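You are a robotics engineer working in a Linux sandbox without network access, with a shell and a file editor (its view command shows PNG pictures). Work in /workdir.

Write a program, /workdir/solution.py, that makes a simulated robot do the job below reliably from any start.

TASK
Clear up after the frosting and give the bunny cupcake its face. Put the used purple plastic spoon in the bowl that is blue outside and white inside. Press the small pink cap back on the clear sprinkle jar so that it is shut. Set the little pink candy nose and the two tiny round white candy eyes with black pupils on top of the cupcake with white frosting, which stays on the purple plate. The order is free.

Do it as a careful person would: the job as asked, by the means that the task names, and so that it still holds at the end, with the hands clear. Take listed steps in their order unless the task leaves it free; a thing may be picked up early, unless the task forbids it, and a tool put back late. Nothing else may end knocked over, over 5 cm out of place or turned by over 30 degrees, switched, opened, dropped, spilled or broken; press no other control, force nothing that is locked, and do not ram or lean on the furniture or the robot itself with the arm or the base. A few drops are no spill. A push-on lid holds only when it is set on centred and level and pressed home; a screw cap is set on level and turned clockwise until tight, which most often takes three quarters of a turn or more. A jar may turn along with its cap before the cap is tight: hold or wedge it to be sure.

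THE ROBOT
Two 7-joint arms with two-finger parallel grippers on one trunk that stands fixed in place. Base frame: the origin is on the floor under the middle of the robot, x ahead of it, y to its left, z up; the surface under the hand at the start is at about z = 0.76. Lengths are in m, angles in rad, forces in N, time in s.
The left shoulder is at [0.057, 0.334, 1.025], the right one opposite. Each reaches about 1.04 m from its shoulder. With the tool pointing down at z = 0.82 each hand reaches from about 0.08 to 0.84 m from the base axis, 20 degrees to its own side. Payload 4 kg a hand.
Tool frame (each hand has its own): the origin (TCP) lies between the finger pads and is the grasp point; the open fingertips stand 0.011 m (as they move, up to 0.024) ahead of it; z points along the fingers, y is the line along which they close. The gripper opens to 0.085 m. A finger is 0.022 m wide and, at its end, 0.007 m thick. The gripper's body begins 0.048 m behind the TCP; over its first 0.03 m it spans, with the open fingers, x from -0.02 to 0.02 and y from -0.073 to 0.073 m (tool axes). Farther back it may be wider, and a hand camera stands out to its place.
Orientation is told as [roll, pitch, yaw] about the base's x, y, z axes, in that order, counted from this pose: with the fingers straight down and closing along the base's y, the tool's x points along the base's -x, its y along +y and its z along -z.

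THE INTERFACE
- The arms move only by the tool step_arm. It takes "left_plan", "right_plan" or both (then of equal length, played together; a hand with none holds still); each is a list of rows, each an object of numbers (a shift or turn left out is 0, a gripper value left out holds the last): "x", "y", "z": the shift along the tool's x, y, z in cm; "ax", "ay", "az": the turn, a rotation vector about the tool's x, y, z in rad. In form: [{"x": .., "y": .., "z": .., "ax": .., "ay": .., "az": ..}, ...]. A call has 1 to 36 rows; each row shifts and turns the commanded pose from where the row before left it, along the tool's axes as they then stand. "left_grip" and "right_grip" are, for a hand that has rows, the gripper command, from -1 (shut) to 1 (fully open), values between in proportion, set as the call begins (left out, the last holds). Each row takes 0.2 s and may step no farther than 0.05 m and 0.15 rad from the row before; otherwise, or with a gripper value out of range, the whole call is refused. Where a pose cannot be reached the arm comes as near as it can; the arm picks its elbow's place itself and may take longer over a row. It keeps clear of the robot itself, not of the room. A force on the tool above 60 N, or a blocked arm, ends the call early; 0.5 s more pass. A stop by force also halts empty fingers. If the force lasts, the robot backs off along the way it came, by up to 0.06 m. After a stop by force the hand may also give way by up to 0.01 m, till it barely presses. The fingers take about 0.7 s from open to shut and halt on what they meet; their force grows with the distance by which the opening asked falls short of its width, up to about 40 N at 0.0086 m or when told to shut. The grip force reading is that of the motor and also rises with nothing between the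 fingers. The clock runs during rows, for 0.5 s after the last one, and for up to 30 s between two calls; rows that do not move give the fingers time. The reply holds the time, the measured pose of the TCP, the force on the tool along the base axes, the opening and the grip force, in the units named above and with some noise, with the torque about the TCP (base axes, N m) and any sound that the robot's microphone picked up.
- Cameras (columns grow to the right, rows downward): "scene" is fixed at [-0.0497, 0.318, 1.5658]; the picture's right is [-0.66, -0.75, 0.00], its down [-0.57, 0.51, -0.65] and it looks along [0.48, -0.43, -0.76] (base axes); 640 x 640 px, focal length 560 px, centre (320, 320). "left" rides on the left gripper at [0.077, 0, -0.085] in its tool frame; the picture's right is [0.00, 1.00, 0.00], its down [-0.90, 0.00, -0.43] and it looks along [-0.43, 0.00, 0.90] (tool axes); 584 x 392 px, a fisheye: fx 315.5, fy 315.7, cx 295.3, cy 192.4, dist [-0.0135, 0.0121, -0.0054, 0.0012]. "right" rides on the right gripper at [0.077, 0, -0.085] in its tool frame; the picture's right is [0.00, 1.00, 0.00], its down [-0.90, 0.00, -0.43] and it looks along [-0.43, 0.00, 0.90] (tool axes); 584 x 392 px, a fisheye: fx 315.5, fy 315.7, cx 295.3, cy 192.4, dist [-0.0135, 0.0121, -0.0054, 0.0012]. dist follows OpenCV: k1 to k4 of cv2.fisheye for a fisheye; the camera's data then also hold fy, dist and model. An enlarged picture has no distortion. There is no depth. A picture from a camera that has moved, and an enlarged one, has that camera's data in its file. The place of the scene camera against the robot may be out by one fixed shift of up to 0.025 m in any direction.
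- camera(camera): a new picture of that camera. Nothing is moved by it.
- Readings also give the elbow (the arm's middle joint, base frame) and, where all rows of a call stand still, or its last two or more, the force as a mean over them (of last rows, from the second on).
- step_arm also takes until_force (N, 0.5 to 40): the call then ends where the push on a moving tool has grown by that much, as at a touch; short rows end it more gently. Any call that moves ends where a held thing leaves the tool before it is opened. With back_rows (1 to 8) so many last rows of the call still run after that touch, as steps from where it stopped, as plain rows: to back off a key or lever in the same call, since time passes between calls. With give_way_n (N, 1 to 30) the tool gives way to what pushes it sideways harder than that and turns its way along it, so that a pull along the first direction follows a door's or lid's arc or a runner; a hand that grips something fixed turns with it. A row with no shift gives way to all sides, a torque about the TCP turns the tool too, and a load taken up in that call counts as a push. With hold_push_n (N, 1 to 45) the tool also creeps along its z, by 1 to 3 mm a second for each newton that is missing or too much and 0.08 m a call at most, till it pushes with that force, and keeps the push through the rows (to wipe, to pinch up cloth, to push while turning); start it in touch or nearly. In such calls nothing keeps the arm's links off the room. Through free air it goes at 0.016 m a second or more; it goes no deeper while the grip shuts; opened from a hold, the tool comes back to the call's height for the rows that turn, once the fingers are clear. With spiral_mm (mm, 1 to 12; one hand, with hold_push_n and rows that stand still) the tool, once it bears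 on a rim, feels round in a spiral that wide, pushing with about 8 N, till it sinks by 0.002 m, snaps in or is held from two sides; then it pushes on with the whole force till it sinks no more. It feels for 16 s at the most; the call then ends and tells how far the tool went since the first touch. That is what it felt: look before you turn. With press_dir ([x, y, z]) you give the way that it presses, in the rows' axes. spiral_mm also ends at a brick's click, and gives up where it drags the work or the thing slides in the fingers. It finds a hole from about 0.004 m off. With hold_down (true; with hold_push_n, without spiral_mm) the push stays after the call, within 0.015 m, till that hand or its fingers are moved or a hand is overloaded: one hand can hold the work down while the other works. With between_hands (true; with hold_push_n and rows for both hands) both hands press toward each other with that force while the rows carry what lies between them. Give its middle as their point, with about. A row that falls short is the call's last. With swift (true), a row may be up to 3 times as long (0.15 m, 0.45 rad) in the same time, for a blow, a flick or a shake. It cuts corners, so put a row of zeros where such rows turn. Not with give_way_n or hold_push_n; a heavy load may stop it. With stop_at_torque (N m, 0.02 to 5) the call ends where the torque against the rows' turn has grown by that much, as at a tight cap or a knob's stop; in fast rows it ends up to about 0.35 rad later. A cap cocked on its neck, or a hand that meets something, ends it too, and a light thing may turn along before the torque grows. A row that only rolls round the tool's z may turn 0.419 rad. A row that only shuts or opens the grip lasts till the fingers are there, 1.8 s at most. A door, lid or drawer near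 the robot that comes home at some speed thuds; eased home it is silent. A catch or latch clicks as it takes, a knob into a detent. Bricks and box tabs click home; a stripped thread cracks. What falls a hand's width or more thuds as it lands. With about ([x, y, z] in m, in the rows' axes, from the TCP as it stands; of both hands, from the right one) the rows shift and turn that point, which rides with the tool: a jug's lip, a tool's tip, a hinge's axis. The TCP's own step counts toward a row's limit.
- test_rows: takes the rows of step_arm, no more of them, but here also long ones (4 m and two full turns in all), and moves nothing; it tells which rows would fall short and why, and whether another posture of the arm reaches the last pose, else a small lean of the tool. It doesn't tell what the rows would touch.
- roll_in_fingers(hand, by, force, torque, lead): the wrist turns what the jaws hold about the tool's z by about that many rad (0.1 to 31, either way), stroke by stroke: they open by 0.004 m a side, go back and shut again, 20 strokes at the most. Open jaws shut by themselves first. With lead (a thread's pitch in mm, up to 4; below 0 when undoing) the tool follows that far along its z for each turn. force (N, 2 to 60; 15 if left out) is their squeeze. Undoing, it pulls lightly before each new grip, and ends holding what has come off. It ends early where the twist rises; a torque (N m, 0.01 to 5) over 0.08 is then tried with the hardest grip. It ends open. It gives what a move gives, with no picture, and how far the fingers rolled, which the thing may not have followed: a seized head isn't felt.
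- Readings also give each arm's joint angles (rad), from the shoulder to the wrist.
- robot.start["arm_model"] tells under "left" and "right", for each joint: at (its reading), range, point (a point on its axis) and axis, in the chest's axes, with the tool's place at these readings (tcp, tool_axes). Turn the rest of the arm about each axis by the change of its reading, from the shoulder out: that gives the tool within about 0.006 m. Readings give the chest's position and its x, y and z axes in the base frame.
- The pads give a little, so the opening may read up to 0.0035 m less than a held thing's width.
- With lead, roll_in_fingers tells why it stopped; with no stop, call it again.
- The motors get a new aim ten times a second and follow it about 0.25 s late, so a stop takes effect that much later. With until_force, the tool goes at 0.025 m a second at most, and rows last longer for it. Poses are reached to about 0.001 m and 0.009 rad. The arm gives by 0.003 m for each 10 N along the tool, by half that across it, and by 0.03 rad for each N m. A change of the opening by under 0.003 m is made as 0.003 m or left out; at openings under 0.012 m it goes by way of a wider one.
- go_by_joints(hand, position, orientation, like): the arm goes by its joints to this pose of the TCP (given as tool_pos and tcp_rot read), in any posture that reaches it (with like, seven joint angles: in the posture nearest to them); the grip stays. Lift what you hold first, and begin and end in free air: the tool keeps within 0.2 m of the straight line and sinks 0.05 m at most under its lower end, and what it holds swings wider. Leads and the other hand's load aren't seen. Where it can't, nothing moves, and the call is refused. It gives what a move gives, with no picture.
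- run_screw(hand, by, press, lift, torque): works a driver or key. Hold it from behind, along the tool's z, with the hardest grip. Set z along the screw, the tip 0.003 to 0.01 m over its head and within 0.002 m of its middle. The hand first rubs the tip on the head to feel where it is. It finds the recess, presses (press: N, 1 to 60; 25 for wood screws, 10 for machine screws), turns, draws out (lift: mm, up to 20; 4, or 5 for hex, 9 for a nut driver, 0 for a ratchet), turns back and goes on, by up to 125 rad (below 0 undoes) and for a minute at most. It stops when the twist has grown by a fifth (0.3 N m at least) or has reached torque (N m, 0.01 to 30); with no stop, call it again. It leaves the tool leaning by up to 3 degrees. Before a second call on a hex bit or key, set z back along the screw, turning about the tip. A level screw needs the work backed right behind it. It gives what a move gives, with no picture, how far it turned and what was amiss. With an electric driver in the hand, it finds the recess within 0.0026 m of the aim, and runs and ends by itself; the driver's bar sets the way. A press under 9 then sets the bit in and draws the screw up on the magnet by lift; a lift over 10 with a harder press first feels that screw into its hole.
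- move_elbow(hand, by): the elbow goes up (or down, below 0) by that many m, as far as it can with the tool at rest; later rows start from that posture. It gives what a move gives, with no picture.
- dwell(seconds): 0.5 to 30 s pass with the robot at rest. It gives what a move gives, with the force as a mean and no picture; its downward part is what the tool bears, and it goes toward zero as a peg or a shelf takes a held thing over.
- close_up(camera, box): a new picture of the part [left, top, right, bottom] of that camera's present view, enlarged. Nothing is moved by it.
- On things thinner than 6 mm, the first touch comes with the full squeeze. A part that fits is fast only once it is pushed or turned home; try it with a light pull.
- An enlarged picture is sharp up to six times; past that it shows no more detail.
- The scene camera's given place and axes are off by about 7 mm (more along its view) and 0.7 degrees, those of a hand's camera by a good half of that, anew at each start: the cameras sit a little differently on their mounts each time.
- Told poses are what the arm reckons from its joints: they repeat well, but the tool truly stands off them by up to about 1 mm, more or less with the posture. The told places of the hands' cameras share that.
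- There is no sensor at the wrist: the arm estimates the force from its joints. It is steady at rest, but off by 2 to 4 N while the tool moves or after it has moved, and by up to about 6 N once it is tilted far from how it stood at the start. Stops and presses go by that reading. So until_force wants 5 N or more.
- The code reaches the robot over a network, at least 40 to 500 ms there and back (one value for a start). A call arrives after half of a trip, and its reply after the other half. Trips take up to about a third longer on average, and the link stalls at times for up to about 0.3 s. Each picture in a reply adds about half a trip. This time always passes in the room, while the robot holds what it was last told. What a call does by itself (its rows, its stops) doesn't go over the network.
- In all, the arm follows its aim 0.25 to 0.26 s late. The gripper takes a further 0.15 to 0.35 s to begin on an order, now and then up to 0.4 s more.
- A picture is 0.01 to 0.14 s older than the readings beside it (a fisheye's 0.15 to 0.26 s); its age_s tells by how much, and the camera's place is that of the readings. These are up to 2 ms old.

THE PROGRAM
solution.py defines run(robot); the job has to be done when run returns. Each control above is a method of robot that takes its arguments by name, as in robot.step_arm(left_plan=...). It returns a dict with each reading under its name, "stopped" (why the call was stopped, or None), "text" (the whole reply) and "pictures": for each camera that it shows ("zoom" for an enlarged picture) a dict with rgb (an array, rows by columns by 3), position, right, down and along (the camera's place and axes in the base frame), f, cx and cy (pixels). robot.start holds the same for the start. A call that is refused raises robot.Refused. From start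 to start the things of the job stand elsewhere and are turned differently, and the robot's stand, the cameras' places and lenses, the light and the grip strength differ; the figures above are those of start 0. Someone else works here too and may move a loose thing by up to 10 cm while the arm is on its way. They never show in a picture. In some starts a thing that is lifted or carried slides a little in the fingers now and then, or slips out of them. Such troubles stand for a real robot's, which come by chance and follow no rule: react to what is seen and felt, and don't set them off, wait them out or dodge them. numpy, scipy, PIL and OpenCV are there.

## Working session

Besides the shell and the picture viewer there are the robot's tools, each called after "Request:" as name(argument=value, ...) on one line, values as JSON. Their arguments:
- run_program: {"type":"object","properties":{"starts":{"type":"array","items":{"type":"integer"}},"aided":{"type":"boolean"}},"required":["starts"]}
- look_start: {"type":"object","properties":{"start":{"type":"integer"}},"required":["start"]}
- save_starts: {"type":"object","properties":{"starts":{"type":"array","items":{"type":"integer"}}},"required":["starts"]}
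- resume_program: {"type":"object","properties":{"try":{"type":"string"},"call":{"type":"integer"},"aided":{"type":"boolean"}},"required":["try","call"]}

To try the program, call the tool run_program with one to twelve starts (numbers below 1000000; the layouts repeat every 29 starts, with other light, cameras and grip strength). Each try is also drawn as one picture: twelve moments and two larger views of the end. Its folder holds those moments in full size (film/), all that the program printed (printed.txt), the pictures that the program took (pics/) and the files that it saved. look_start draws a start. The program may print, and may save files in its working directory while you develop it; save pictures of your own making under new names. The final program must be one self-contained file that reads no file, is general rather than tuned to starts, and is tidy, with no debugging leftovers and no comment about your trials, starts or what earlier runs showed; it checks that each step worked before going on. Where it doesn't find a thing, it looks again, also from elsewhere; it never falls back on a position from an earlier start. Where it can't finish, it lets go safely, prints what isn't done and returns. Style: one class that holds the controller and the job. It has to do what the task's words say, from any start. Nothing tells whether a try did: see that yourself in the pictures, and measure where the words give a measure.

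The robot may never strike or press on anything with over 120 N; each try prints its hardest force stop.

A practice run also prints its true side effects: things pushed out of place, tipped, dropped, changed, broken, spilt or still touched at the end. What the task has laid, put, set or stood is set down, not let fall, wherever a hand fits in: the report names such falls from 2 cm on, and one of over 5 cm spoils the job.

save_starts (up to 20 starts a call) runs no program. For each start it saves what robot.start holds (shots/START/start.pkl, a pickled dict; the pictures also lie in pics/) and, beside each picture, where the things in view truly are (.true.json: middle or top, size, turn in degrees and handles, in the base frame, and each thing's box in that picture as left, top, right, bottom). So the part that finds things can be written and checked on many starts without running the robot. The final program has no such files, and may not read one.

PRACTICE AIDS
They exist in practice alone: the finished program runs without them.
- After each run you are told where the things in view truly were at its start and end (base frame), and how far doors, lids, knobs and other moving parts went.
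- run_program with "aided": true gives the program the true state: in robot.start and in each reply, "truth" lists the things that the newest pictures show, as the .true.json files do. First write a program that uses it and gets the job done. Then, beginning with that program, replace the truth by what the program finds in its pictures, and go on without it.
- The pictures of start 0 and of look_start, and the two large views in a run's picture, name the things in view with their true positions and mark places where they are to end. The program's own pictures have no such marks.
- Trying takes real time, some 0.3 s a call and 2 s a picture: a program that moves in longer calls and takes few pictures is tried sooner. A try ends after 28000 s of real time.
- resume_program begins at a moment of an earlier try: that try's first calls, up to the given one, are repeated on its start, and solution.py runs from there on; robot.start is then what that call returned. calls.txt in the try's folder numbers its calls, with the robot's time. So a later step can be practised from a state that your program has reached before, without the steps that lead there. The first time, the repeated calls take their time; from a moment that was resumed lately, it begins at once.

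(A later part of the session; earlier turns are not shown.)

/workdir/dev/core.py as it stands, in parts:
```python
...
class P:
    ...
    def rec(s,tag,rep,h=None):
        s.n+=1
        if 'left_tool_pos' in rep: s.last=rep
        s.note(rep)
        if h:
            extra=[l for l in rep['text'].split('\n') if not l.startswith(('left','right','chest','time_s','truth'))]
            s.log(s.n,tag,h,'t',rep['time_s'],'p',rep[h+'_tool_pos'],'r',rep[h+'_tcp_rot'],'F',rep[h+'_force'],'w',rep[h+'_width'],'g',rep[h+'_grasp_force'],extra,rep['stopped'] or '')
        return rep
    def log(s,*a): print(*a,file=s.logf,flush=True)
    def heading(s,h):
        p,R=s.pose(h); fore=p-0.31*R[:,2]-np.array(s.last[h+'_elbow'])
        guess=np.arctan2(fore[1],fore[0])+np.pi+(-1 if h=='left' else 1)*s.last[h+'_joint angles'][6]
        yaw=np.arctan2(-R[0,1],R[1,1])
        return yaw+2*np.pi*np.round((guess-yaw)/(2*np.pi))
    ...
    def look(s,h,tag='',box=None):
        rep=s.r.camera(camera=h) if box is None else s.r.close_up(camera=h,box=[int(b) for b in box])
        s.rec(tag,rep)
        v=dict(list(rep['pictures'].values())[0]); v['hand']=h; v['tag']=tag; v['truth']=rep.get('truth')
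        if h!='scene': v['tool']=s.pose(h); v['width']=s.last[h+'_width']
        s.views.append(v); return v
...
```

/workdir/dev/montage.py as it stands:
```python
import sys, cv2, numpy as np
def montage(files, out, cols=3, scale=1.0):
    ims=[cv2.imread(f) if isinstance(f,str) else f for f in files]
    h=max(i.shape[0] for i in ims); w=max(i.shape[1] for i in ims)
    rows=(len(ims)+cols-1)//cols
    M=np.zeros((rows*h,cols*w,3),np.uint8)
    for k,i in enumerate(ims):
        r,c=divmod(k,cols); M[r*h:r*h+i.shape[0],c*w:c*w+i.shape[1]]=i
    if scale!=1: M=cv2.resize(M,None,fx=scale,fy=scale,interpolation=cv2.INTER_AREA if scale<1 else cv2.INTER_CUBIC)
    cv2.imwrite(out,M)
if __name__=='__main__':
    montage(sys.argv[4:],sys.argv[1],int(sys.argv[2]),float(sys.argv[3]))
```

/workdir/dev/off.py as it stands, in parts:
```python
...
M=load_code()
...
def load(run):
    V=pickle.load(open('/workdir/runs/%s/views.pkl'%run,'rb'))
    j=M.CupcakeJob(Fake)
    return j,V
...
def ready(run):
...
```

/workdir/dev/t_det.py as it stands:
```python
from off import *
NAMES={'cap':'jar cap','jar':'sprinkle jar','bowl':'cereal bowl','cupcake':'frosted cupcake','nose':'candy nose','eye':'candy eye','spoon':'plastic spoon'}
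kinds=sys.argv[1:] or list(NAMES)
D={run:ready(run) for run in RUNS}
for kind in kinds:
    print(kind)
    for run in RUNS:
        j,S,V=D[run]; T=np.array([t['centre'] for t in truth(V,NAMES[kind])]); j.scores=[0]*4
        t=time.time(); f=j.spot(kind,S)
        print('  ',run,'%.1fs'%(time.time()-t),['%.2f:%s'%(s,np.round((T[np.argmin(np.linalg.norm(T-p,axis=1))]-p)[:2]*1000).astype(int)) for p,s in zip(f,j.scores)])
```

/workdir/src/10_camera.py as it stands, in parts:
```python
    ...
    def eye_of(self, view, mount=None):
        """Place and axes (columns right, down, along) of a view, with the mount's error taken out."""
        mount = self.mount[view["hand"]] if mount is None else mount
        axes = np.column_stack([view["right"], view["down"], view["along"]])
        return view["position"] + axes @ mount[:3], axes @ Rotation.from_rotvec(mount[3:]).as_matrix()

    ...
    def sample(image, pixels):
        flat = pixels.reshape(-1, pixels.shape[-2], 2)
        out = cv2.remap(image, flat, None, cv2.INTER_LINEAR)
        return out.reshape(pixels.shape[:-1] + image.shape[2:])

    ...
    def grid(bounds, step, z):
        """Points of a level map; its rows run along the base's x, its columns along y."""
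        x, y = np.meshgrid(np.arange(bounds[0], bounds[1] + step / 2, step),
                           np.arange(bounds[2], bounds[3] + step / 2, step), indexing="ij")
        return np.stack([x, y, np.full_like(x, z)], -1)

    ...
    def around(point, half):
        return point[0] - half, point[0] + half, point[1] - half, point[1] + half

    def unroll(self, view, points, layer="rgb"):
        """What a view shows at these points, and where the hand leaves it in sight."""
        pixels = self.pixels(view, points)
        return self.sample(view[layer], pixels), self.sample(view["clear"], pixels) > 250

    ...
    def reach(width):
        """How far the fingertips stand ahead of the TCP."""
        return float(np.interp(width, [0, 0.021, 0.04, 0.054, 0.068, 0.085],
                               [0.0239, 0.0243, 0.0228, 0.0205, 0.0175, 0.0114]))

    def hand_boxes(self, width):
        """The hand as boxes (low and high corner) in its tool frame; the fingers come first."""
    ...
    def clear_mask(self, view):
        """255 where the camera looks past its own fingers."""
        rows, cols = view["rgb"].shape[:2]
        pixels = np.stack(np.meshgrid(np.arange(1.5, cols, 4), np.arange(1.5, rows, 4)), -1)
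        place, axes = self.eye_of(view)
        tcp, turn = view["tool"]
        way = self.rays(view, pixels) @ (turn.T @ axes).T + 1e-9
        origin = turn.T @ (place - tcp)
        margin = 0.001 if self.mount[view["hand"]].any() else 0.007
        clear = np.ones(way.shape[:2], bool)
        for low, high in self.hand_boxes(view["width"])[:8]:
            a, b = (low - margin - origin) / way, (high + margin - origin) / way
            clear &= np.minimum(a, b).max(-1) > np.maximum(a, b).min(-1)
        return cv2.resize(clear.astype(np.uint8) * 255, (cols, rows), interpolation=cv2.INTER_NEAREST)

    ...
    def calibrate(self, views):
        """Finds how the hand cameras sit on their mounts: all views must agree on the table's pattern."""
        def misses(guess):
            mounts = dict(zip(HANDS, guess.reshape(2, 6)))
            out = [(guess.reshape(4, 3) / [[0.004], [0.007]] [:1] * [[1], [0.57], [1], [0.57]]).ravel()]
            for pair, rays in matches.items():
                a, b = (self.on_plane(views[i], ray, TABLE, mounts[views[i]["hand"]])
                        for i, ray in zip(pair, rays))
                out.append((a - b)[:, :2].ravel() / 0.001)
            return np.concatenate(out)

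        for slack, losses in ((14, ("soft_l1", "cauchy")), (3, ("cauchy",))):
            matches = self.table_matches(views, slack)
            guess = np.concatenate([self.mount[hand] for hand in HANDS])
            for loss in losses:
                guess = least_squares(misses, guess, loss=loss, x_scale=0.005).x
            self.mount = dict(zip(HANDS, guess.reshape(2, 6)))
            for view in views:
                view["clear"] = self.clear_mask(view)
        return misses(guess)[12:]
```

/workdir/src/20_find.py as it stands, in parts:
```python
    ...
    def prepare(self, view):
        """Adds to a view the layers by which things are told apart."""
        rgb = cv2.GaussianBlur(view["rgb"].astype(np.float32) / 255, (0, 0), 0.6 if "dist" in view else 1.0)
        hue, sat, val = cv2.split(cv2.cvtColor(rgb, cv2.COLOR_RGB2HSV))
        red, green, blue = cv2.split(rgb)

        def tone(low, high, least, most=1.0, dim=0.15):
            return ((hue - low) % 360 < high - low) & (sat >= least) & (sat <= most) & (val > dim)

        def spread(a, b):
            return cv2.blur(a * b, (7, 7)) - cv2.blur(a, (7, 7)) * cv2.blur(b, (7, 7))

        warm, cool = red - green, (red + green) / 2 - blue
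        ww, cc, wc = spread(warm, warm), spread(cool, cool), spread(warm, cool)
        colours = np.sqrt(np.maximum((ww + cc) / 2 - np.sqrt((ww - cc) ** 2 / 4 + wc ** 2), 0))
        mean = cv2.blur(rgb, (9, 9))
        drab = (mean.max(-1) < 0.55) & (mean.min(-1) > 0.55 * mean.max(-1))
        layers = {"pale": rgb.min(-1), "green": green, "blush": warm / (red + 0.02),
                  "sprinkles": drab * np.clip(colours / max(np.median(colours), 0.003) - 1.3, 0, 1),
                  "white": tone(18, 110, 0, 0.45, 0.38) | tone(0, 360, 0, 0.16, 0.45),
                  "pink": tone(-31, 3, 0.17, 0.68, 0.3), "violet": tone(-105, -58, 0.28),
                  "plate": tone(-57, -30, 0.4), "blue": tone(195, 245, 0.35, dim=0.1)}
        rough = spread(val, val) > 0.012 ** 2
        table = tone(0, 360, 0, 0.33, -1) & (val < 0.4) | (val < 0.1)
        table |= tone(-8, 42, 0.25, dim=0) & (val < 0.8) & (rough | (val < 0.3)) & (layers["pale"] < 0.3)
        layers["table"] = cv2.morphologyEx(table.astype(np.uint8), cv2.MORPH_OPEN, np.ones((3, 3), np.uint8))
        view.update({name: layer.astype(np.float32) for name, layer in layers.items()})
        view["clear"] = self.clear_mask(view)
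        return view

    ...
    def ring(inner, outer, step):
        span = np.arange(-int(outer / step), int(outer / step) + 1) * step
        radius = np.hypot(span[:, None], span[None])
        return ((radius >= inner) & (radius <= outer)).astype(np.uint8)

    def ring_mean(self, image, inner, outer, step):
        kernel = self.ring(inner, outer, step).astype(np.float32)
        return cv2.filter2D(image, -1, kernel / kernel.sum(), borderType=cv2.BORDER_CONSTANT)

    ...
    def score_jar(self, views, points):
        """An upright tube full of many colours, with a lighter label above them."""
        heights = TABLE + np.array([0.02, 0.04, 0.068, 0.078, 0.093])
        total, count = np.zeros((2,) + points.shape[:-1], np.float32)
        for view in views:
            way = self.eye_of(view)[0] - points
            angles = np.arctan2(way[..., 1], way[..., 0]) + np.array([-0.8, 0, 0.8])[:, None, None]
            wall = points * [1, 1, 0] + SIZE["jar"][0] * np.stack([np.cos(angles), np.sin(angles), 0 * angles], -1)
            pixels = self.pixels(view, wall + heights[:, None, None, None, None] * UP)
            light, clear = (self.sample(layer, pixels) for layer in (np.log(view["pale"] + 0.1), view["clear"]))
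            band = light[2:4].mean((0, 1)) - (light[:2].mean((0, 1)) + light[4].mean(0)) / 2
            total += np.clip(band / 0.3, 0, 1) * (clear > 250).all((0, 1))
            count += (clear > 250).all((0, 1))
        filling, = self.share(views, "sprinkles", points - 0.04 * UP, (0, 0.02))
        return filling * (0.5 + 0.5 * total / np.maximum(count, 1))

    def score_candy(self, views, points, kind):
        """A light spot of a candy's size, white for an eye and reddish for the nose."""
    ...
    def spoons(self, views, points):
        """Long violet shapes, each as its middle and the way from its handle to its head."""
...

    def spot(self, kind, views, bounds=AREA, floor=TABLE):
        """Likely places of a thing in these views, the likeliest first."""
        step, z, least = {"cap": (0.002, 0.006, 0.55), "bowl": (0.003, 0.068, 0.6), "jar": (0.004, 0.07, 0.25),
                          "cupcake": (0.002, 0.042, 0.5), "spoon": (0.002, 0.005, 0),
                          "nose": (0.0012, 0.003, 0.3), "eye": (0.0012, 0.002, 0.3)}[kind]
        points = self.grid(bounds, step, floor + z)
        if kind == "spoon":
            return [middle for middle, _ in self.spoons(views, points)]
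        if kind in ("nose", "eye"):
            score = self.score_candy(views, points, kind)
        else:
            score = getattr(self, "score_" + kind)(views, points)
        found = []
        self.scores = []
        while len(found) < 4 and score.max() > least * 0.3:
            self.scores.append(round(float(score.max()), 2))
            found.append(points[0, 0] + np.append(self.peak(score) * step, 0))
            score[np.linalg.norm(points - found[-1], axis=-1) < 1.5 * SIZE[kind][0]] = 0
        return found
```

```bash
cd /workdir/src && cat > 00_head.py <<'E'
"""Shuts the sprinkle jar, gives the cupcake its face and puts the spoon in the bowl."""
import cv2
import numpy as np
from scipy import ndimage
from scipy.optimize import least_squares, minimize
from scipy.spatial.transform import Rotation

PI = np.pi
UP = np.array([0.0, 0.0, 1.0])
HANDS = ("left", "right")
SIDE = {"left": 1.0, "right": -1.0}
SHOULDER = np.array([0.06, 0.33, 1.025])
ARM_LENGTH = 0.727  # shoulder to wrist, with the elbow still a little bent
HAND_LENGTH = 0.31  # wrist to TCP
TABLE = 0.76
AREA = (0.16, 0.96, -0.76, 0.64)
LEVELS = np.array([4, 12, 20, 28, 36, 46, 56, 66, 78, 90, 105, 120, 140, 160, 175, 190]) / 1000

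# Radius and height of the things; the cupcake's height is with its plate.
SIZE = {"cap": (0.027, 0.010), "jar": (0.0262, 0.104), "bowl": (0.075, 0.068), "cupcake": (0.038, 0.051),
        "nose": (0.006, 0.005), "eye": (0.0045, 0.004), "spoon": (0.0725, 0.012)}
LABEL = (0.0615, 0.084)  # heights of the edges of the label's light band
# Places of the face's parts, from the middle of the frosting.
FACE = {"nose": [(0.021, 0.0)], "eye": [(0.005, 0.016), (0.005, -0.016)]}
# Poses are (x, y, z, yaw, lean): the TCP's place, its turn about the vertical, its tilt about the closing line.
SURVEY = {"left": [(0.52, 0.40, 1.03, 1.5 * PI), (0.52, 0.20, 1.00, 1.5 * PI), (0.58, 0.18, 1.03, PI),
                   (0.52, 0.22, 1.03, 0.5 * PI), (0.52, 0.00, 1.00, 0.5 * PI)],
          "right": [(0.52, -0.02, 1.00, 1.5 * PI), (0.52, -0.28, 1.03, 1.5 * PI), (0.55, -0.32, 1.03, PI),
                    (0.52, -0.20, 1.00, 0.5 * PI), (0.52, -0.48, 1.03, 0.5 * PI)]}


class CupcakeJob:
    """The controller and the job. A step that goes wrong raises RuntimeError and is tried anew."""

    def __init__(self, robot):
        self.robot = robot
        self.state = robot.start
        self.lens = {hand: dict(robot.start["pictures"][hand], hand=hand, tool=self.pose(hand)) for hand in HANDS}
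        self.mount = {hand: np.zeros(6) for hand in HANDS}
        self.middle = {}
        self.votes = None
        self.known = {kind: [] for kind in SIZE}
        self.face = {kind: [] for kind in FACE}
        self.load = None
        self.snapped = False
        self.pinch = {hand: 0.0073 for hand in HANDS}
E
cat > 05_move.py <<'E'

    # ---------------------------------------------------------------- moving

    @staticmethod
    def turn(yaw, lean=0.0):
        return Rotation.from_euler("yz", [lean, yaw]).as_matrix() @ np.diag([-1.0, 1.0, -1.0])

    @staticmethod
    def apart(a, b):
        return float(np.hypot(a[0] - b[0], a[1] - b[1]))

    def pose(self, hand):
        turn = Rotation.from_euler("xyz", self.state[hand + "_tcp_rot"]).as_matrix() @ self.turn(0)
        return np.array(self.state[hand + "_tool_pos"], float), turn

    def width(self, hand):
        return self.state[hand + "_width"]

    def where(self, hand):
        """The hand's present pose; the yaw is counted on through the wrist's whole range."""
        place, turn = self.pose(hand)
        forearm = place - HAND_LENGTH * turn[:, 2] - self.state[hand + "_elbow"]
        about = np.arctan2(forearm[1], forearm[0]) + PI - SIDE[hand] * self.state[hand + "_joint angles"][6]
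        yaw = np.arctan2(-turn[0, 1], turn[1, 1])
        return np.array([*place, about + (yaw - about + PI) % (2 * PI) - PI, np.arctan2(turn[2, 0], -turn[2, 2])])

    @staticmethod
    def shoulder(hand):
        return SHOULDER * [1, SIDE[hand], 1]

    def yaws(self, hand, place):
        """The least and the greatest yaw that the wrist allows over a place."""
        way = place[:3] - self.shoulder(hand)
        return np.arctan2(way[1], way[0]) + np.array([0.9, 2 * PI - 0.9])

    def in_reach(self, hand, pose):
        """The pose, drawn toward the shoulder as far as is needed to reach it."""
        arm = pose[:3] - HAND_LENGTH * self.turn(*pose[3:])[:, 2] - self.shoulder(hand)
        out = np.hypot(arm[0], arm[1])
        excess = max(out - np.sqrt(ARM_LENGTH ** 2 - arm[2] ** 2), 0)
        return pose - np.append(arm[:2] / out * excess, np.zeros(3))

    def holding(self, point, yaw, lean, offset):
        """The pose at which a point given in the tool frame lies at a point of the room."""
        return np.array([*(point - self.turn(yaw, lean) @ offset), yaw, lean])

    def rows(self, hand, path, pace):
        place, turn = self.pose(hand)
        last, rows = self.where(hand), []
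        for goal in path:
            count = max(np.linalg.norm((goal - last)[:3]) / pace, np.abs(goal - last)[3:].sum() / 0.12, 1)
            for pose in np.linspace(last, goal, int(np.ceil(count)) + 1)[1:]:
                new = self.turn(*pose[3:])
                values = (*(100 * turn.T @ (pose[:3] - place)), *Rotation.from_matrix(turn.T @ new).as_rotvec())
                rows.append(dict(zip(("x", "y", "z", "ax", "ay", "az"), map(float, values))))
                place, turn = pose[:3], new
            last = goal
        return rows

    def play(self, plans, rest=0, width=None, **limits):
        """Plays rows, then some still ones. Tells whether a touch that was asked for ended them."""
        count = max(map(len, plans.values())) + rest
        for first in range(0, count, 36):
            call = {hand + "_plan": (rows + [{"x": 0.0}] * count)[first:min(first + 36, count)]
                    for hand, rows in plans.items()}
            if width is not None:
                call.update({hand + "_grip": float(np.clip(width / 0.0425 - 1, -1, 1)) for hand in plans})
            self.state = self.robot.step_arm(**call, **limits)
            self.snapped |= any(line.startswith("heard") and "snap" in line for line in self.state["text"].split("\n"))
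            why = self.state["stopped"] or ""
            if "as much as was asked" in why:
                return True
            if "left the tool" in why:
                self.lose()
            if why or "out of reach" in self.state["text"]:
                raise RuntimeError(why or "a pose is out of reach")
        return False

    def move(self, hand, pose, pace=0.04, rest=3, **options):
        return self.play({hand: self.rows(hand, [pose], pace)}, rest, **options)

    def shift(self, hand, way, pace, rest=0, **options):
        """Shifts the commanded pose without turning it."""
        count = int(np.ceil(np.linalg.norm(way) / pace))
        row = dict(zip("xyz", map(float, 100 * self.pose(hand)[1].T @ way / count)))
        return self.play({hand: [row] * count}, rest, **options)

    def settle(self, hand, pose):
        """Takes out what is left of the way to a pose; the arm doesn't follow the smallest steps."""
        for _ in range(2):
            miss = pose[:3] - self.pose(hand)[0]
            if np.linalg.norm(miss) > 0.0008:
                self.shift(hand, miss, 0.005, rest=3)

    def lower(self, hand, pose):
        """Comes down to a pose through what should be free air."""
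        if self.move(hand, pose, pace=0.005, until_force=9):
            raise RuntimeError("the hand met something on its way down")

    def touch(self, hand, depth, force=5, pace=0.001):
        return self.shift(hand, -depth * UP, pace, until_force=force)

    def grip(self, hand, width, rest=4):
        self.play({hand: []}, rest, width)

    def rise(self, hand, by, pace=0.02, **options):
        self.move(hand, self.in_reach(hand, self.where(hand) + [0, 0, by, 0, 0]), pace, **options)

    def travel(self, hand, goal, width=None):
        """Goes to a pose, or as far over it as is needed, keeping a gap above all that lies on the way."""
        gap, pace, bends = (0.018, 0.02, (0, 0.06, -0.06, 0.12, -0.12)) if self.load else (0.025, 0.035, (0,))
        relief, = self.relief([pace])
        body = self.body(max(self.width(hand), width or 0))
        start = self.where(hand)
        count = int(max(self.apart(start, goal) / pace, np.abs(goal - start)[3:].sum() / 0.12)) + 2
        across = np.cross(UP, (goal - start)[:3]) / max(self.apart(start, goal), 0.1)
        routes = []
        for bend in bends:
            path = np.linspace(start, goal, count)
            path[:, :3] += bend * np.sin(np.linspace(0, PI, count))[:, None] * across
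            need = np.array([self.lowest(pose, body, relief) + gap for pose in path])
            need = ndimage.maximum_filter1d(need if self.load else np.maximum(need, goal[2]), 3)
            need[-1] = max(need[-1], goal[2])
            path[:, 2] = np.minimum(np.maximum.accumulate(need), np.maximum.accumulate(need[::-1])[::-1])
            if not self.load:
                path[:, 2] = np.maximum(path[:, 2], np.linspace(start[2], goal[2], count))
            routes.append((path[:, 2].mean() + 0.12 * abs(bend), path))
        path = min(routes, key=lambda route: route[0])[1]
        self.play({hand: self.rows(hand, [self.in_reach(hand, pose) for pose in path], 1.3 * pace)}, 3, width)

    def park(self, hand):
        goal = np.array([0.36, 0.44 * SIDE[hand], 1.04, PI, 0])
        if np.linalg.norm(self.pose(hand)[0] - goal[:3]) > 0.05:
            self.travel(hand, goal)

    def hand_for(self, *places):
        """The hand that reaches these places best; the other one makes room."""
        hand = min(HANDS, key=lambda hand: max(self.apart(place, self.shoulder(hand)) for place in places))
        self.park(HANDS[1 - HANDS.index(hand)])
        return hand
E
cat > 30_room.py <<'E'

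    # ---------------------------------------------------------------- room for the hand

    def carve(self, view):
        """Counts for each cell over the table how many views show it, and how many look through it."""
        points = self.grid(AREA, 0.005, TABLE) + LEVELS[:-1, None, None, None] * UP
        pixels = self.pixels(view, points)
        seen = self.sample(view["clear"], pixels) > 250
        through = self.sample(view["table"], pixels) > 0.5
        through |= (self.sample(view["plate"], pixels) > 0.5) & (points[..., 2] > TABLE + 0.019)
        self.votes += np.array([seen, seen & through])

    def relief(self, margins, without=()):
        """Height maps of what stands on the table, widened by each margin; without is a list of (place, radius)."""
        seen, through = self.votes
        solid = ndimage.binary_opening((seen >= 2) & (through <= seen // 5), np.ones((1, 3, 3)))
        labels = ndimage.label(solid, np.ones((3, 3, 3)))[0]
        solid &= np.isin(labels, labels[:2]) | (seen >= 3)
        coarse = (solid * LEVELS[1:, None, None]).max(0).astype(np.float32)
        points = self.grid(AREA, 0.002, TABLE)
        height = cv2.resize(coarse, points.shape[1::-1], interpolation=cv2.INTER_NEAREST)

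        def disc(place, radius):
            return np.hypot(points[..., 0] - place[0], points[..., 1] - place[1]) <= radius

        for place, radius in without:
            height[disc(place, radius)] = 0
        things = [(kind, place, SIZE[kind][1]) for kind in ("jar", "bowl", "cupcake") for place in self.known[kind][:1]]
        things += [(kind, place, 0.008) for kind in ("nose", "eye", "cap") for place in self.known[kind][:2]]
        things += [(kind, place, SIZE["cupcake"][1] + 0.006) for kind in FACE for place in self.face[kind]]
        for kind, place, top in things:
            if all(self.apart(place, other) > 0.011 for other, _ in without[:1]) or kind in FACE and top > 0.01:
                mask = disc(place, SIZE[kind][0])
                height[mask] = np.maximum(height[mask], top)
        return [TABLE + cv2.dilate(height, self.ring(0, margin + 1e-6, 0.002)) for margin in margins]

    def body(self, width, sight=False):
        """Points on the underside of the hand and of its load, in the tool frame; with sight, the camera's line too."""
        parts = [self.load["shape"]] if self.load else []
        for index, (low, high) in enumerate(self.hand_boxes(width)):
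            step = 0.003 if index < 4 else 0.007
            x, y = (np.linspace(low[k], high[k], int((high[k] - low[k]) / step) + 2) for k in (0, 1))
            parts.append(np.stack(np.meshgrid(x, y, high[2]), -1).reshape(-1, 3))
        if sight:
            parts.append(np.linspace([0.012, 0, 0.004], [0.077, 0, -0.085], 20))
        return np.concatenate(parts)

    def lowest(self, pose, body, relief):
        """How low the TCP can come at a pose before the hand meets something."""
        points = body @ self.turn(*pose[3:]).T
        cells = np.round((points[:, :2] + pose[:2] - AREA[::2]) / 0.002).astype(int)
        cells = np.clip(cells, 0, np.array(relief.shape) - 1)
        return float((relief[cells[:, 0], cells[:, 1]] - points[:, 2]).max())

    def best_pose(self, hand, poses, width, without):
        """Of these poses, the one in reach that leaves the hand most room, leans least and is turned least."""
        reliefs = self.relief((0.002, 0.004, 0.008, 0.014, 0.022), without)
        body = self.body(width, sight=True)
        now = self.where(hand)[3]

        def cost(pose):
            least, most = self.yaws(hand, pose)
            if not least <= pose[3] <= most:
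                return np.inf
            above = pose + [0, 0, 0.012, 0, 0]
            clash = [np.clip(self.lowest(pose, body, relief) - pose[2] - 0.001, 0, 0.02) for relief in reliefs]
            return (np.dot(np.sqrt(clash), [60, 30, 10, 3, 1]) + 3000 * self.apart(above, self.in_reach(hand, above))
                    + 5 * abs(pose[4]) + 0.03 * abs(pose[3] - now) + 0.03 * abs(pose[3] - (least + most) / 2))

        return min(poses, key=cost)

    def stances(self, hand, place, leans=(0, 0.07, 0.13, 0.2, 0.28, -0.13, -0.28)):
        return [(yaw, lean) for yaw in np.linspace(*self.yaws(hand, place) + [0.05, -0.05], 45) for lean in leans]

    def tips(self, hand, width, lean, inset=0.011):
        """The point between the fingers, in the tool frame, at the height of their lowest corner.

        It lies inset from the lower side of fingers that lean."""
        along = -np.sign(lean) * (0.011 - inset)
        return np.array([along, self.middle[hand], self.reach(width) + np.tan(abs(lean)) * inset])
E
cat > 40_look.py <<'E'

    # ---------------------------------------------------------------- looking

    def picture(self, hand, reply):
        view, = reply["pictures"].values()
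        return self.prepare(dict(view, hand=hand, tool=self.pose(hand), width=self.width(hand)))

    def look(self, hand):
        return self.picture(hand, self.robot.camera(camera=hand))

    def zoom(self, hand, point, half):
        """An enlarged picture of what lies within half of a point."""
        lens = self.lens[hand]
        (old, before), (place, turn) = lens["tool"], self.pose(hand)
        view = dict(lens, **{axis: turn @ before.T @ lens[axis] for axis in ("right", "down", "along")})
        view["position"] = place + turn @ before.T @ (lens["position"] - old)
        size = np.array(lens["rgb"].shape[1::-1])
        span = np.clip(half * lens["f"] / np.linalg.norm(point - view["position"]), 40, size[1] / 2 - 1)
        middle = np.clip(self.pixels(view, point), span, size - span - 1)
        box = [int(value) for value in (*(middle - span), *(middle + span))]
        return self.picture(hand, self.robot.close_up(camera=hand, box=box))

    def finger_middle(self, hand):
        """How far to the side of the TCP the camera sees the middle between its fingers' grey sides."""
        place, turn = self.pose(hand)
        view = self.zoom(hand, place + turn @ [0.011, 0, 0.005], 0.026)
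        z, y = np.meshgrid(np.linspace(-0.008, 0.008, 30), np.arange(-0.024, 0.024, 0.0001), indexing="ij")
        grey = self.unroll(view, np.stack([0 * z + 0.011, y, z], -1) @ turn.T + place, "green")[0]
        grey = np.log(np.median(grey, 0) + 0.02)
        shifts = np.arange(-0.005, 0.005, 0.0001)
        score = 0
        for side in (-1, 1):
            for edge, inward in ((0.0015, 1), (0.0065, -1)):
                for off in (0.0002, 0.0006):
                    light, dark = (np.interp(shifts + side * (view["width"] / 2 + edge + sign * inward * off), y[0], grey)
                                   for sign in (1, -1))
                    score += np.clip(light - dark, 0, 0.4)
        return float(shifts[np.argmax(ndimage.gaussian_filter1d(score, 2))])

    def survey(self):
        """Looks over the whole table with both hands and notes where things seem to be."""
        self.play({hand: self.rows(hand, [self.in_reach(hand, np.maximum(self.where(hand), [-9, -9, 1, -9, -9]))], 0.04)
                   for hand in HANDS}, 1)
        views = []
        for index in range(len(SURVEY["left"])):
            self.play({hand: self.rows(hand, [np.append(SURVEY[hand][index], 0)], 0.045) for hand in HANDS}, 3, 0.085)
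            views += [self.look(hand) for hand in HANDS]
        if not self.middle:
            self.calibrate(views)
            self.play({hand: [] for hand in HANDS}, 6, 0.02)
            self.middle = {hand: self.finger_middle(hand) for hand in HANDS}
        self.votes = np.zeros((2, len(LEVELS) - 1) + self.grid(AREA, 0.005, TABLE).shape[:2], np.uint8)
        for view in views:
            self.carve(view)
        self.known = {kind: self.spot(kind, views) for kind in SIZE}

    def fit_edges(self, view, layer, edges, starts, steps, spread, limit):
        """Fits a shape to where a layer falls off. edges(values) gives points on it and their outward ways."""
        def loss(values, spread):
            points, ways = edges(values)
            offsets = spread * np.array([[-0.15, -0.4, -1], [0.15, 0.4, 1]])
            level, seen = self.unroll(view, points + offsets[..., None, None] * ways, layer)
            return -(np.clip((level[0] - level[1]) / limit, -0.3, 1) * seen.all(0)).mean()

        best = min(starts, key=lambda values: loss(values, spread))
        for scale in (1, 0.25):
            simplex = best + np.vstack([0 * best, scale * np.diag(steps)])
            best = minimize(loss, best, args=(scale * spread,), method="Nelder-Mead",
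                            options={"initial_simplex": simplex, "xatol": 2e-5, "fatol": 1e-4}).x
        return best, -loss(best, spread / 2)

    def measure_jar(self, view, guess, span):
        """The jar's axis, from the two edges of its label."""
        camera = self.eye_of(view)[0]

        def edges(centre):
            angles = np.arctan2(camera[1] - centre[1], camera[0] - centre[0]) + np.linspace(-1.05, 1.05, 25)
            arc = np.column_stack([centre + SIZE["jar"][0] * np.column_stack([np.cos(angles), np.sin(angles)]), 0 * angles])
            return (np.vstack([arc + (TABLE + z) * UP for z in LABEL]), np.repeat([-UP, UP], len(arc), 0))

        starts = self.grid(self.around(guess, span), 0.002, 0)[..., :2].reshape(-1, 2)
        centre, fit = self.fit_edges(view, "light", edges, starts, [0.001, 0.001], 0.008, 0.4)
        self.fit = fit
        return np.append(centre, TABLE + SIZE["jar"][1]) if fit > 0.45 else None

    def measure_cap(self, view, guess, loose=False):
        """The cap's middle and, if its height and level are in doubt (loose), its tilt about the closing line."""
        camera, hinge = self.eye_of(view)[0], view["tool"][1][:, 1]
        angles = np.linspace(0, 2 * PI, 72, endpoint=False)
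        circle = np.column_stack([np.cos(angles), np.sin(angles), 0 * angles])
        known = np.append(guess, 0)

        def edges(values):
            *centre, tilt = np.append(values, known[len(values):])
            turn = Rotation.from_rotvec(hinge * tilt).as_matrix()
            ways = circle @ turn.T
            near = ((camera - centre - SIZE["cap"][0] * ways) * ways).sum(1) > 0
            return centre + SIZE["cap"][0] * ways + np.where(near, -0.005, 0.004)[:, None] * turn[:, 2], ways

        starts = self.grid(self.around(guess, 0.014), 0.002, 0)[..., :2].reshape(-1, 2)
        best, fit = self.fit_edges(view, "pink", edges, starts, [0.001, 0.001], 0.003, 1)
        if loose:
            best, fit = self.fit_edges(view, "pink", edges, [np.append(best, known[2:])],
                                       [0.001, 0.001, 0.003, 0.06], 0.003, 1)
        self.fit = fit
        best = np.append(best, known[len(best):])
        return (best[:3], best[3]) if fit > 0.55 else (None, 0)

    def candies(self, view, kind, middle, span):
        """Candies of a kind that lie within span of a point at the height of their middles, the nearest first.

        "eye" is an eye with its pupil up, "blank" one that shows only white."""
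        step = 0.0003
        lift = {"eye": 0.0016, "blank": 0.0005, "nose": 0.0005}[kind]
        points = self.grid(self.around(middle, span + 0.012), step, middle[2] + lift)
        (pale, _), (salmon, _) = (self.unroll(view, points, layer) for layer in ("pale", "salmon"))

        def rank(radius, share):
            angles = np.linspace(0, 2 * PI, 16, endpoint=False)
            moves = np.round(radius / step * np.column_stack([np.cos(angles), np.sin(angles)])).astype(int)
            return np.quantile([np.roll(pale, move, (0, 1)) for move in moves], share, axis=0)

        if kind == "eye":
            pupil, white = self.ring_mean(pale, 0, 0.0017, step), rank(0.0029, 0.25)
            score = np.minimum((white - pupil) / (white + 0.12) / 0.55, 1.5) * (pupil < 0.55 * white)
        elif kind == "blank":
            white, ground = rank(0.0035, 0.15), rank(0.0058, 0.75)
            score = (white - ground) / (white + 0.12) / 0.5 * (1 - self.ring_mean(salmon, 0, 0.003, step))
        else:
            inside = self.ring_mean(salmon, 0, 0.005, step)
            paler = (rank(0.004, 0.3) - rank(0.008, 0.7)) / (rank(0.004, 0.3) + 0.12) / 0.4
            outside = np.minimum(self.ring_mean(salmon, 0.0075, 0.0095, step), 1 - np.clip(paler, 0, 1))
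            score = inside - 2 * outside
        score = cv2.GaussianBlur(score.astype(np.float32), (0, 0), 1.5)
        score[np.linalg.norm((points - middle)[..., :2], axis=-1) > span] = 0
        found = []
        self.fit = [round(float(score.max()), 2)]
        while score.max() > 0.55:
            near = np.linalg.norm(points - points.reshape(-1, 3)[np.argmax(score)], axis=-1) < 0.0075
            weight = np.maximum(score - 0.8 * score.max(), 0) * near
            found.append((points * weight[..., None]).sum((0, 1)) / weight.sum() - lift * UP)
            score[near] = 0
        return sorted(found, key=lambda place: self.apart(place, middle))

    def measure(self, hand, kind, guess, view=None):
        """The place of a thing that should be near guess, from a new close look; None if it isn't there."""
        if kind in FACE:
            middle = np.append(guess[:2], TABLE + SIZE[kind][1] / 2)
            view = self.zoom(hand, middle, 0.024)
            found = self.candies(view, kind, middle, 0.012)
            if kind == "eye":
                self.overturned = not found
                found = found or self.candies(view, "blank", middle, 0.012)
        elif kind == "jar":
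            found = [self.measure_jar(self.zoom(hand, np.append(guess[:2], TABLE + 0.07), 0.06), guess, 0.028)]
        elif kind == "cap":
            middle = np.append(guess[:2], TABLE + 0.005)
            found = self.measure_cap(self.zoom(hand, middle, 0.05), middle)[:1]
        else:
            found = self.spot(kind, [view or self.look(hand)], self.around(guess, SIZE[kind][0] + 0.06), sure=True)
            found = [place for place in found if self.apart(place, guess) < 0.03]
        return found[0] if found else None

    def peer(self, hand, kind, guess, swing=0.0):
        """Brings the hand's camera over a place and takes a picture."""
        ahead, height = {"jar": (-0.015, 0.195), "bowl": (0.09, 0.17), "cupcake": (0.065, 0.11)}.get(kind, (0.04, 0.16))
        least, most = self.yaws(hand, guess)
        now = self.where(hand)
        yaw = np.clip(now[3], least + 0.3, most - 0.3)
        yaw += swing if yaw < (least + most) / 2 else -swing
        if self.apart(guess, self.shoulder(hand)) > 0.64:
            yaw = (least + most) / 2 + swing / 3
        point = np.append(guess[:2], TABLE + height)
        goal = self.holding(point - ahead * self.turn(yaw)[:, 0], yaw, now[4] if self.load else 0, np.zeros(3))
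        self.travel(hand, goal, None if self.load else 0.085 if kind in ("jar", "cap") else 0.02)
        view = self.look(hand)
        self.carve(view)
        return view

    def find(self, kind, hand=None, partner=None):
        """Looks for a thing where it was seen, round about, from another side, and at last all over the table.

        Returns the hand that is over it, and its place."""
        for swing in (0, 1.8, None, 0, 1.8):
            if swing is None:
                if self.load:
                    break
                self.survey()
                continue
            guesses, tried = list(self.known[kind]), []
            while guesses and len(tried) < 5:
                guess = guesses.pop(0)
                looker = hand or self.hand_for(guess, *self.known[partner][:1] if partner else ())
                view = self.peer(looker, kind, guess, swing)
                place = self.measure(looker, kind, guess, view)
                tried.append(guess)
                if place is not None:
                    self.known[kind] = [place] + [other for other in self.known[kind]
                                                  if min(self.apart(other, old) for old in tried + [place]) > 0.011]
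                    return looker, place
                guesses = [other for other in self.spot(kind, [view], self.around(guess, SIZE[kind][0] + 0.15))[:2] + guesses
                           if min(self.apart(other, old) for old in tried) > 0.011]
        raise RuntimeError("the %s was not found" % kind)
E
python - <<'E'
s=open('20_find.py').read()
s=s.replace('''"green": green, "blush": warm / (red + 0.02),''','''"green": green, "light": np.log(green + 0.03), "blush": warm / (red + 0.02),
                  "salmon": tone(-6, 24, 0.15, 0.62, 0.3),''')
a=s.index('    def spot(')
s=s[:a]+'''    def spot(self, kind, views, bounds=AREA, sure=False):
        """Likely places of a thing in these views, the likeliest first."""
        step, z, least = {"cap": (0.002, 0.006, 0.5), "bowl": (0.003, 0.068, 0.7), "jar": (0.004, 0.07, 0.22),
                          "cupcake": (0.002, 0.042, 0.5), "spoon": (0.002, 0.005, 0),
                          "nose": (0.0012, 0.003, 0.5), "eye": (0.0012, 0.002, 0.6)}[kind]
        points = self.grid(bounds, step, TABLE + z)
        if kind == "spoon":
            return [middle for middle, _ in self.spoons(views, points)]
        if kind in FACE:
            score = self.score_candy(views, points, kind)
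        else:
            score = getattr(self, "score_" + kind)(views, points)
        found = []
        self.scores = []
        while len(found) < 4 and score.max() > least:
            self.scores.append(round(float(score.max()), 2))
            near = np.linalg.norm(points - points.reshape(-1, 3)[np.argmax(score)], axis=-1) < 2 * SIZE[kind][0]
            weight = np.maximum(score - 0.85 * score.max(), 0) * near
            found.append((points * weight[..., None]).sum((0, 1)) / weight.sum())
            score[near] = 0
        return found
'''
s=s.replace("return filling * (0.5 + 0.5 * total / np.maximum(count, 1))","return filling * (0.3 + 0.7 * total / np.maximum(count, min(len(views), 2)))")
open('20_find.py','w').write(s)
s=open('10_camera.py').read()
s=s.replace("(guess.reshape(4, 3) / [[0.004], [0.007]] [:1] * [[1], [0.57], [1], [0.57]]).ravel()","guess / np.tile(np.repeat([0.004, 0.007], 3), 2)")
s=s.replace("margin = 0.001 if","margin = 0.002 if")
s=s.replace("        return misses(guess)[12:]\n","")
open('10_camera.py','w').write(s)
E
sed -i 's/, sure=True)/)/' 40_look.py; sed -i 's/, bounds=AREA, sure=False)/, bounds=AREA)/' 20_find.py
cd ../dev && python t_det.py jar cupcake bowl cap && cat > t_map.py <<'E'
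from off import *
ims=[]
for run in sys.argv[1:]:
    j,S,V=ready(run); t=time.time()
    j.votes=np.zeros((2,len(M.LEVELS)-1)+j.grid(M.AREA,0.005,0).shape[:2],np.uint8)
    for v in S: j.carve(v)
    t1=time.time(); r,=j.relief([0.0]); print(t1-t,time.time()-t1)
    P=j.grid(M.AREA,0.002,0.76); A=np.zeros(P.shape,np.float32);W=np.zeros(P.shape[:2]+(1,))
    for v in S:
        c,ok=j.unroll(v,P); w=(ok/np.linalg.norm(P-j.eye_of(v)[0],axis=-1)**8)[...,None]; A+=c*w; W+=w
    ims+=[(A/np.maximum(W,1e-9)).astype(np.uint8)[::-1,::-1,::-1],cv2.applyColorMap(np.clip((r-0.76)/0.19*255,0,255).astype(np.uint8),cv2.COLORMAP_TURBO)[::-1,::-1]]
montage(ims,'/workdir/tmp/m1.png',2,1.1)
E
python t_map.py 005_start3 011_start31 011_start42 011_start44
```

```text
jar
   005_start29 0.6s ['0.60:[-22 -12]', '0.34:[-608  514]', '0.31:[-609  603]', '0.31:[-603 -228]']
   005_start3 0.5s ['0.83:[-18  10]', '0.47:[-360 -531]', '0.32:[-268 -399]', '0.31:[-254 -550]']
   005_start12 0.5s ['0.90:[ 3 -3]']
   011_start31 0.5s ['0.67:[-2 -7]', '0.43:[-175 -200]', '0.31:[ 50 -16]', '0.29:[-27 685]']
   011_start4 0.5s ['0.77:[-1 -1]', '0.33:[-306  -78]', '0.27:[-307  726]', '0.24:[-304    8]']
   011_start34 0.5s ['0.80:[-1  2]', '0.33:[  83 -239]', '0.25:[-274  260]', '0.23:[-247  346]']
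   011_start35 0.5s ['0.82:[ 1 -1]', '0.33:[255 728]', '0.23:[215 382]']
   011_start7 0.5s ['0.68:[2 8]']
   011_start11 0.5s ['0.64:[-1 -2]', '0.23:[-140 -467]']
   011_start42 0.5s ['0.84:[ 9 -8]', '0.31:[458 347]', '0.31:[-213  535]', '0.26:[-48 -12]']
   011_start44 0.5s ['0.75:[1 0]', '0.23:[205 750]', '0.23:[-103  312]', '0.22:[  38 -324]']
cupcake
   005_start29 0.4s ['1.00:[-2  0]']
   005_start3 0.4s ['0.99:[0 1]']
   005_start12 0.4s ['1.00:[-5  0]']
   011_start31 0.4s ['1.00:[-1  0]']
   011_start4 0.4s ['1.00:[-1  1]']
   011_start34 0.4s ['0.99:[-4  1]']
   011_start35 0.4s ['0.99:[-3  3]']
   011_start7 0.4s ['0.99:[-3  2]']
   011_start11 0.4s ['0.99:[0 4]']
   011_start42 0.4s ['1.00:[-4  2]']
   011_start44 0.4s ['1.00:[-3  0]']
bowl
   005_start29 0.2s ['1.04:[ 1 -1]']
   005_start3 0.2s ['1.06:[1 0]']
   005_start12 0.2s ['1.06:[ 1 -2]']
   011_start31 0.2s ['1.05:[ 1 -1]']
   011_start4 0.2s ['1.07:[1 0]']
   011_start34 0.2s ['1.07:[ 1 -1]']
   011_start35 0.2s ['1.09:[0 1]']
   011_start7 0.2s ['1.08:[-1 -1]']
   011_start11 0.2s ['1.04:[2 3]']
   011_start42 0.2s ['1.07:[-1 -1]']
   011_start44 0.2s ['1.08:[ 1 -1]']
cap
   005_start29 0.2s ['0.99:[1 0]']
   005_start3 0.2s ['0.99:[ 1 -1]']
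   005_start12 0.2s ['0.99:[-1 -1]']
   011_start31 0.2s ['0.99:[ 1 -1]']
   011_start4 0.2s ['0.99:[1 0]']
   011_start34 0.2s ['0.99:[-1  0]']
   011_start35 0.2s ['0.99:[1 1]']
   011_start7 0.2s ['1.00:[0 1]']
   011_start11 0.2s ['0.99:[3 1]', '0.54:[ -66 -491]']
   011_start42 0.2s ['0.99:[0 1]', '0.55:[ -59 -496]']
   011_start44 0.2s ['0.99:[ 1 -1]']
0.2809262275695801 0.015983104705810547
0.23041033744812012 0.015350580215454102
0.24066376686096191 0.014767646789550781
0.2384793758392334 0.015735149383544922
```

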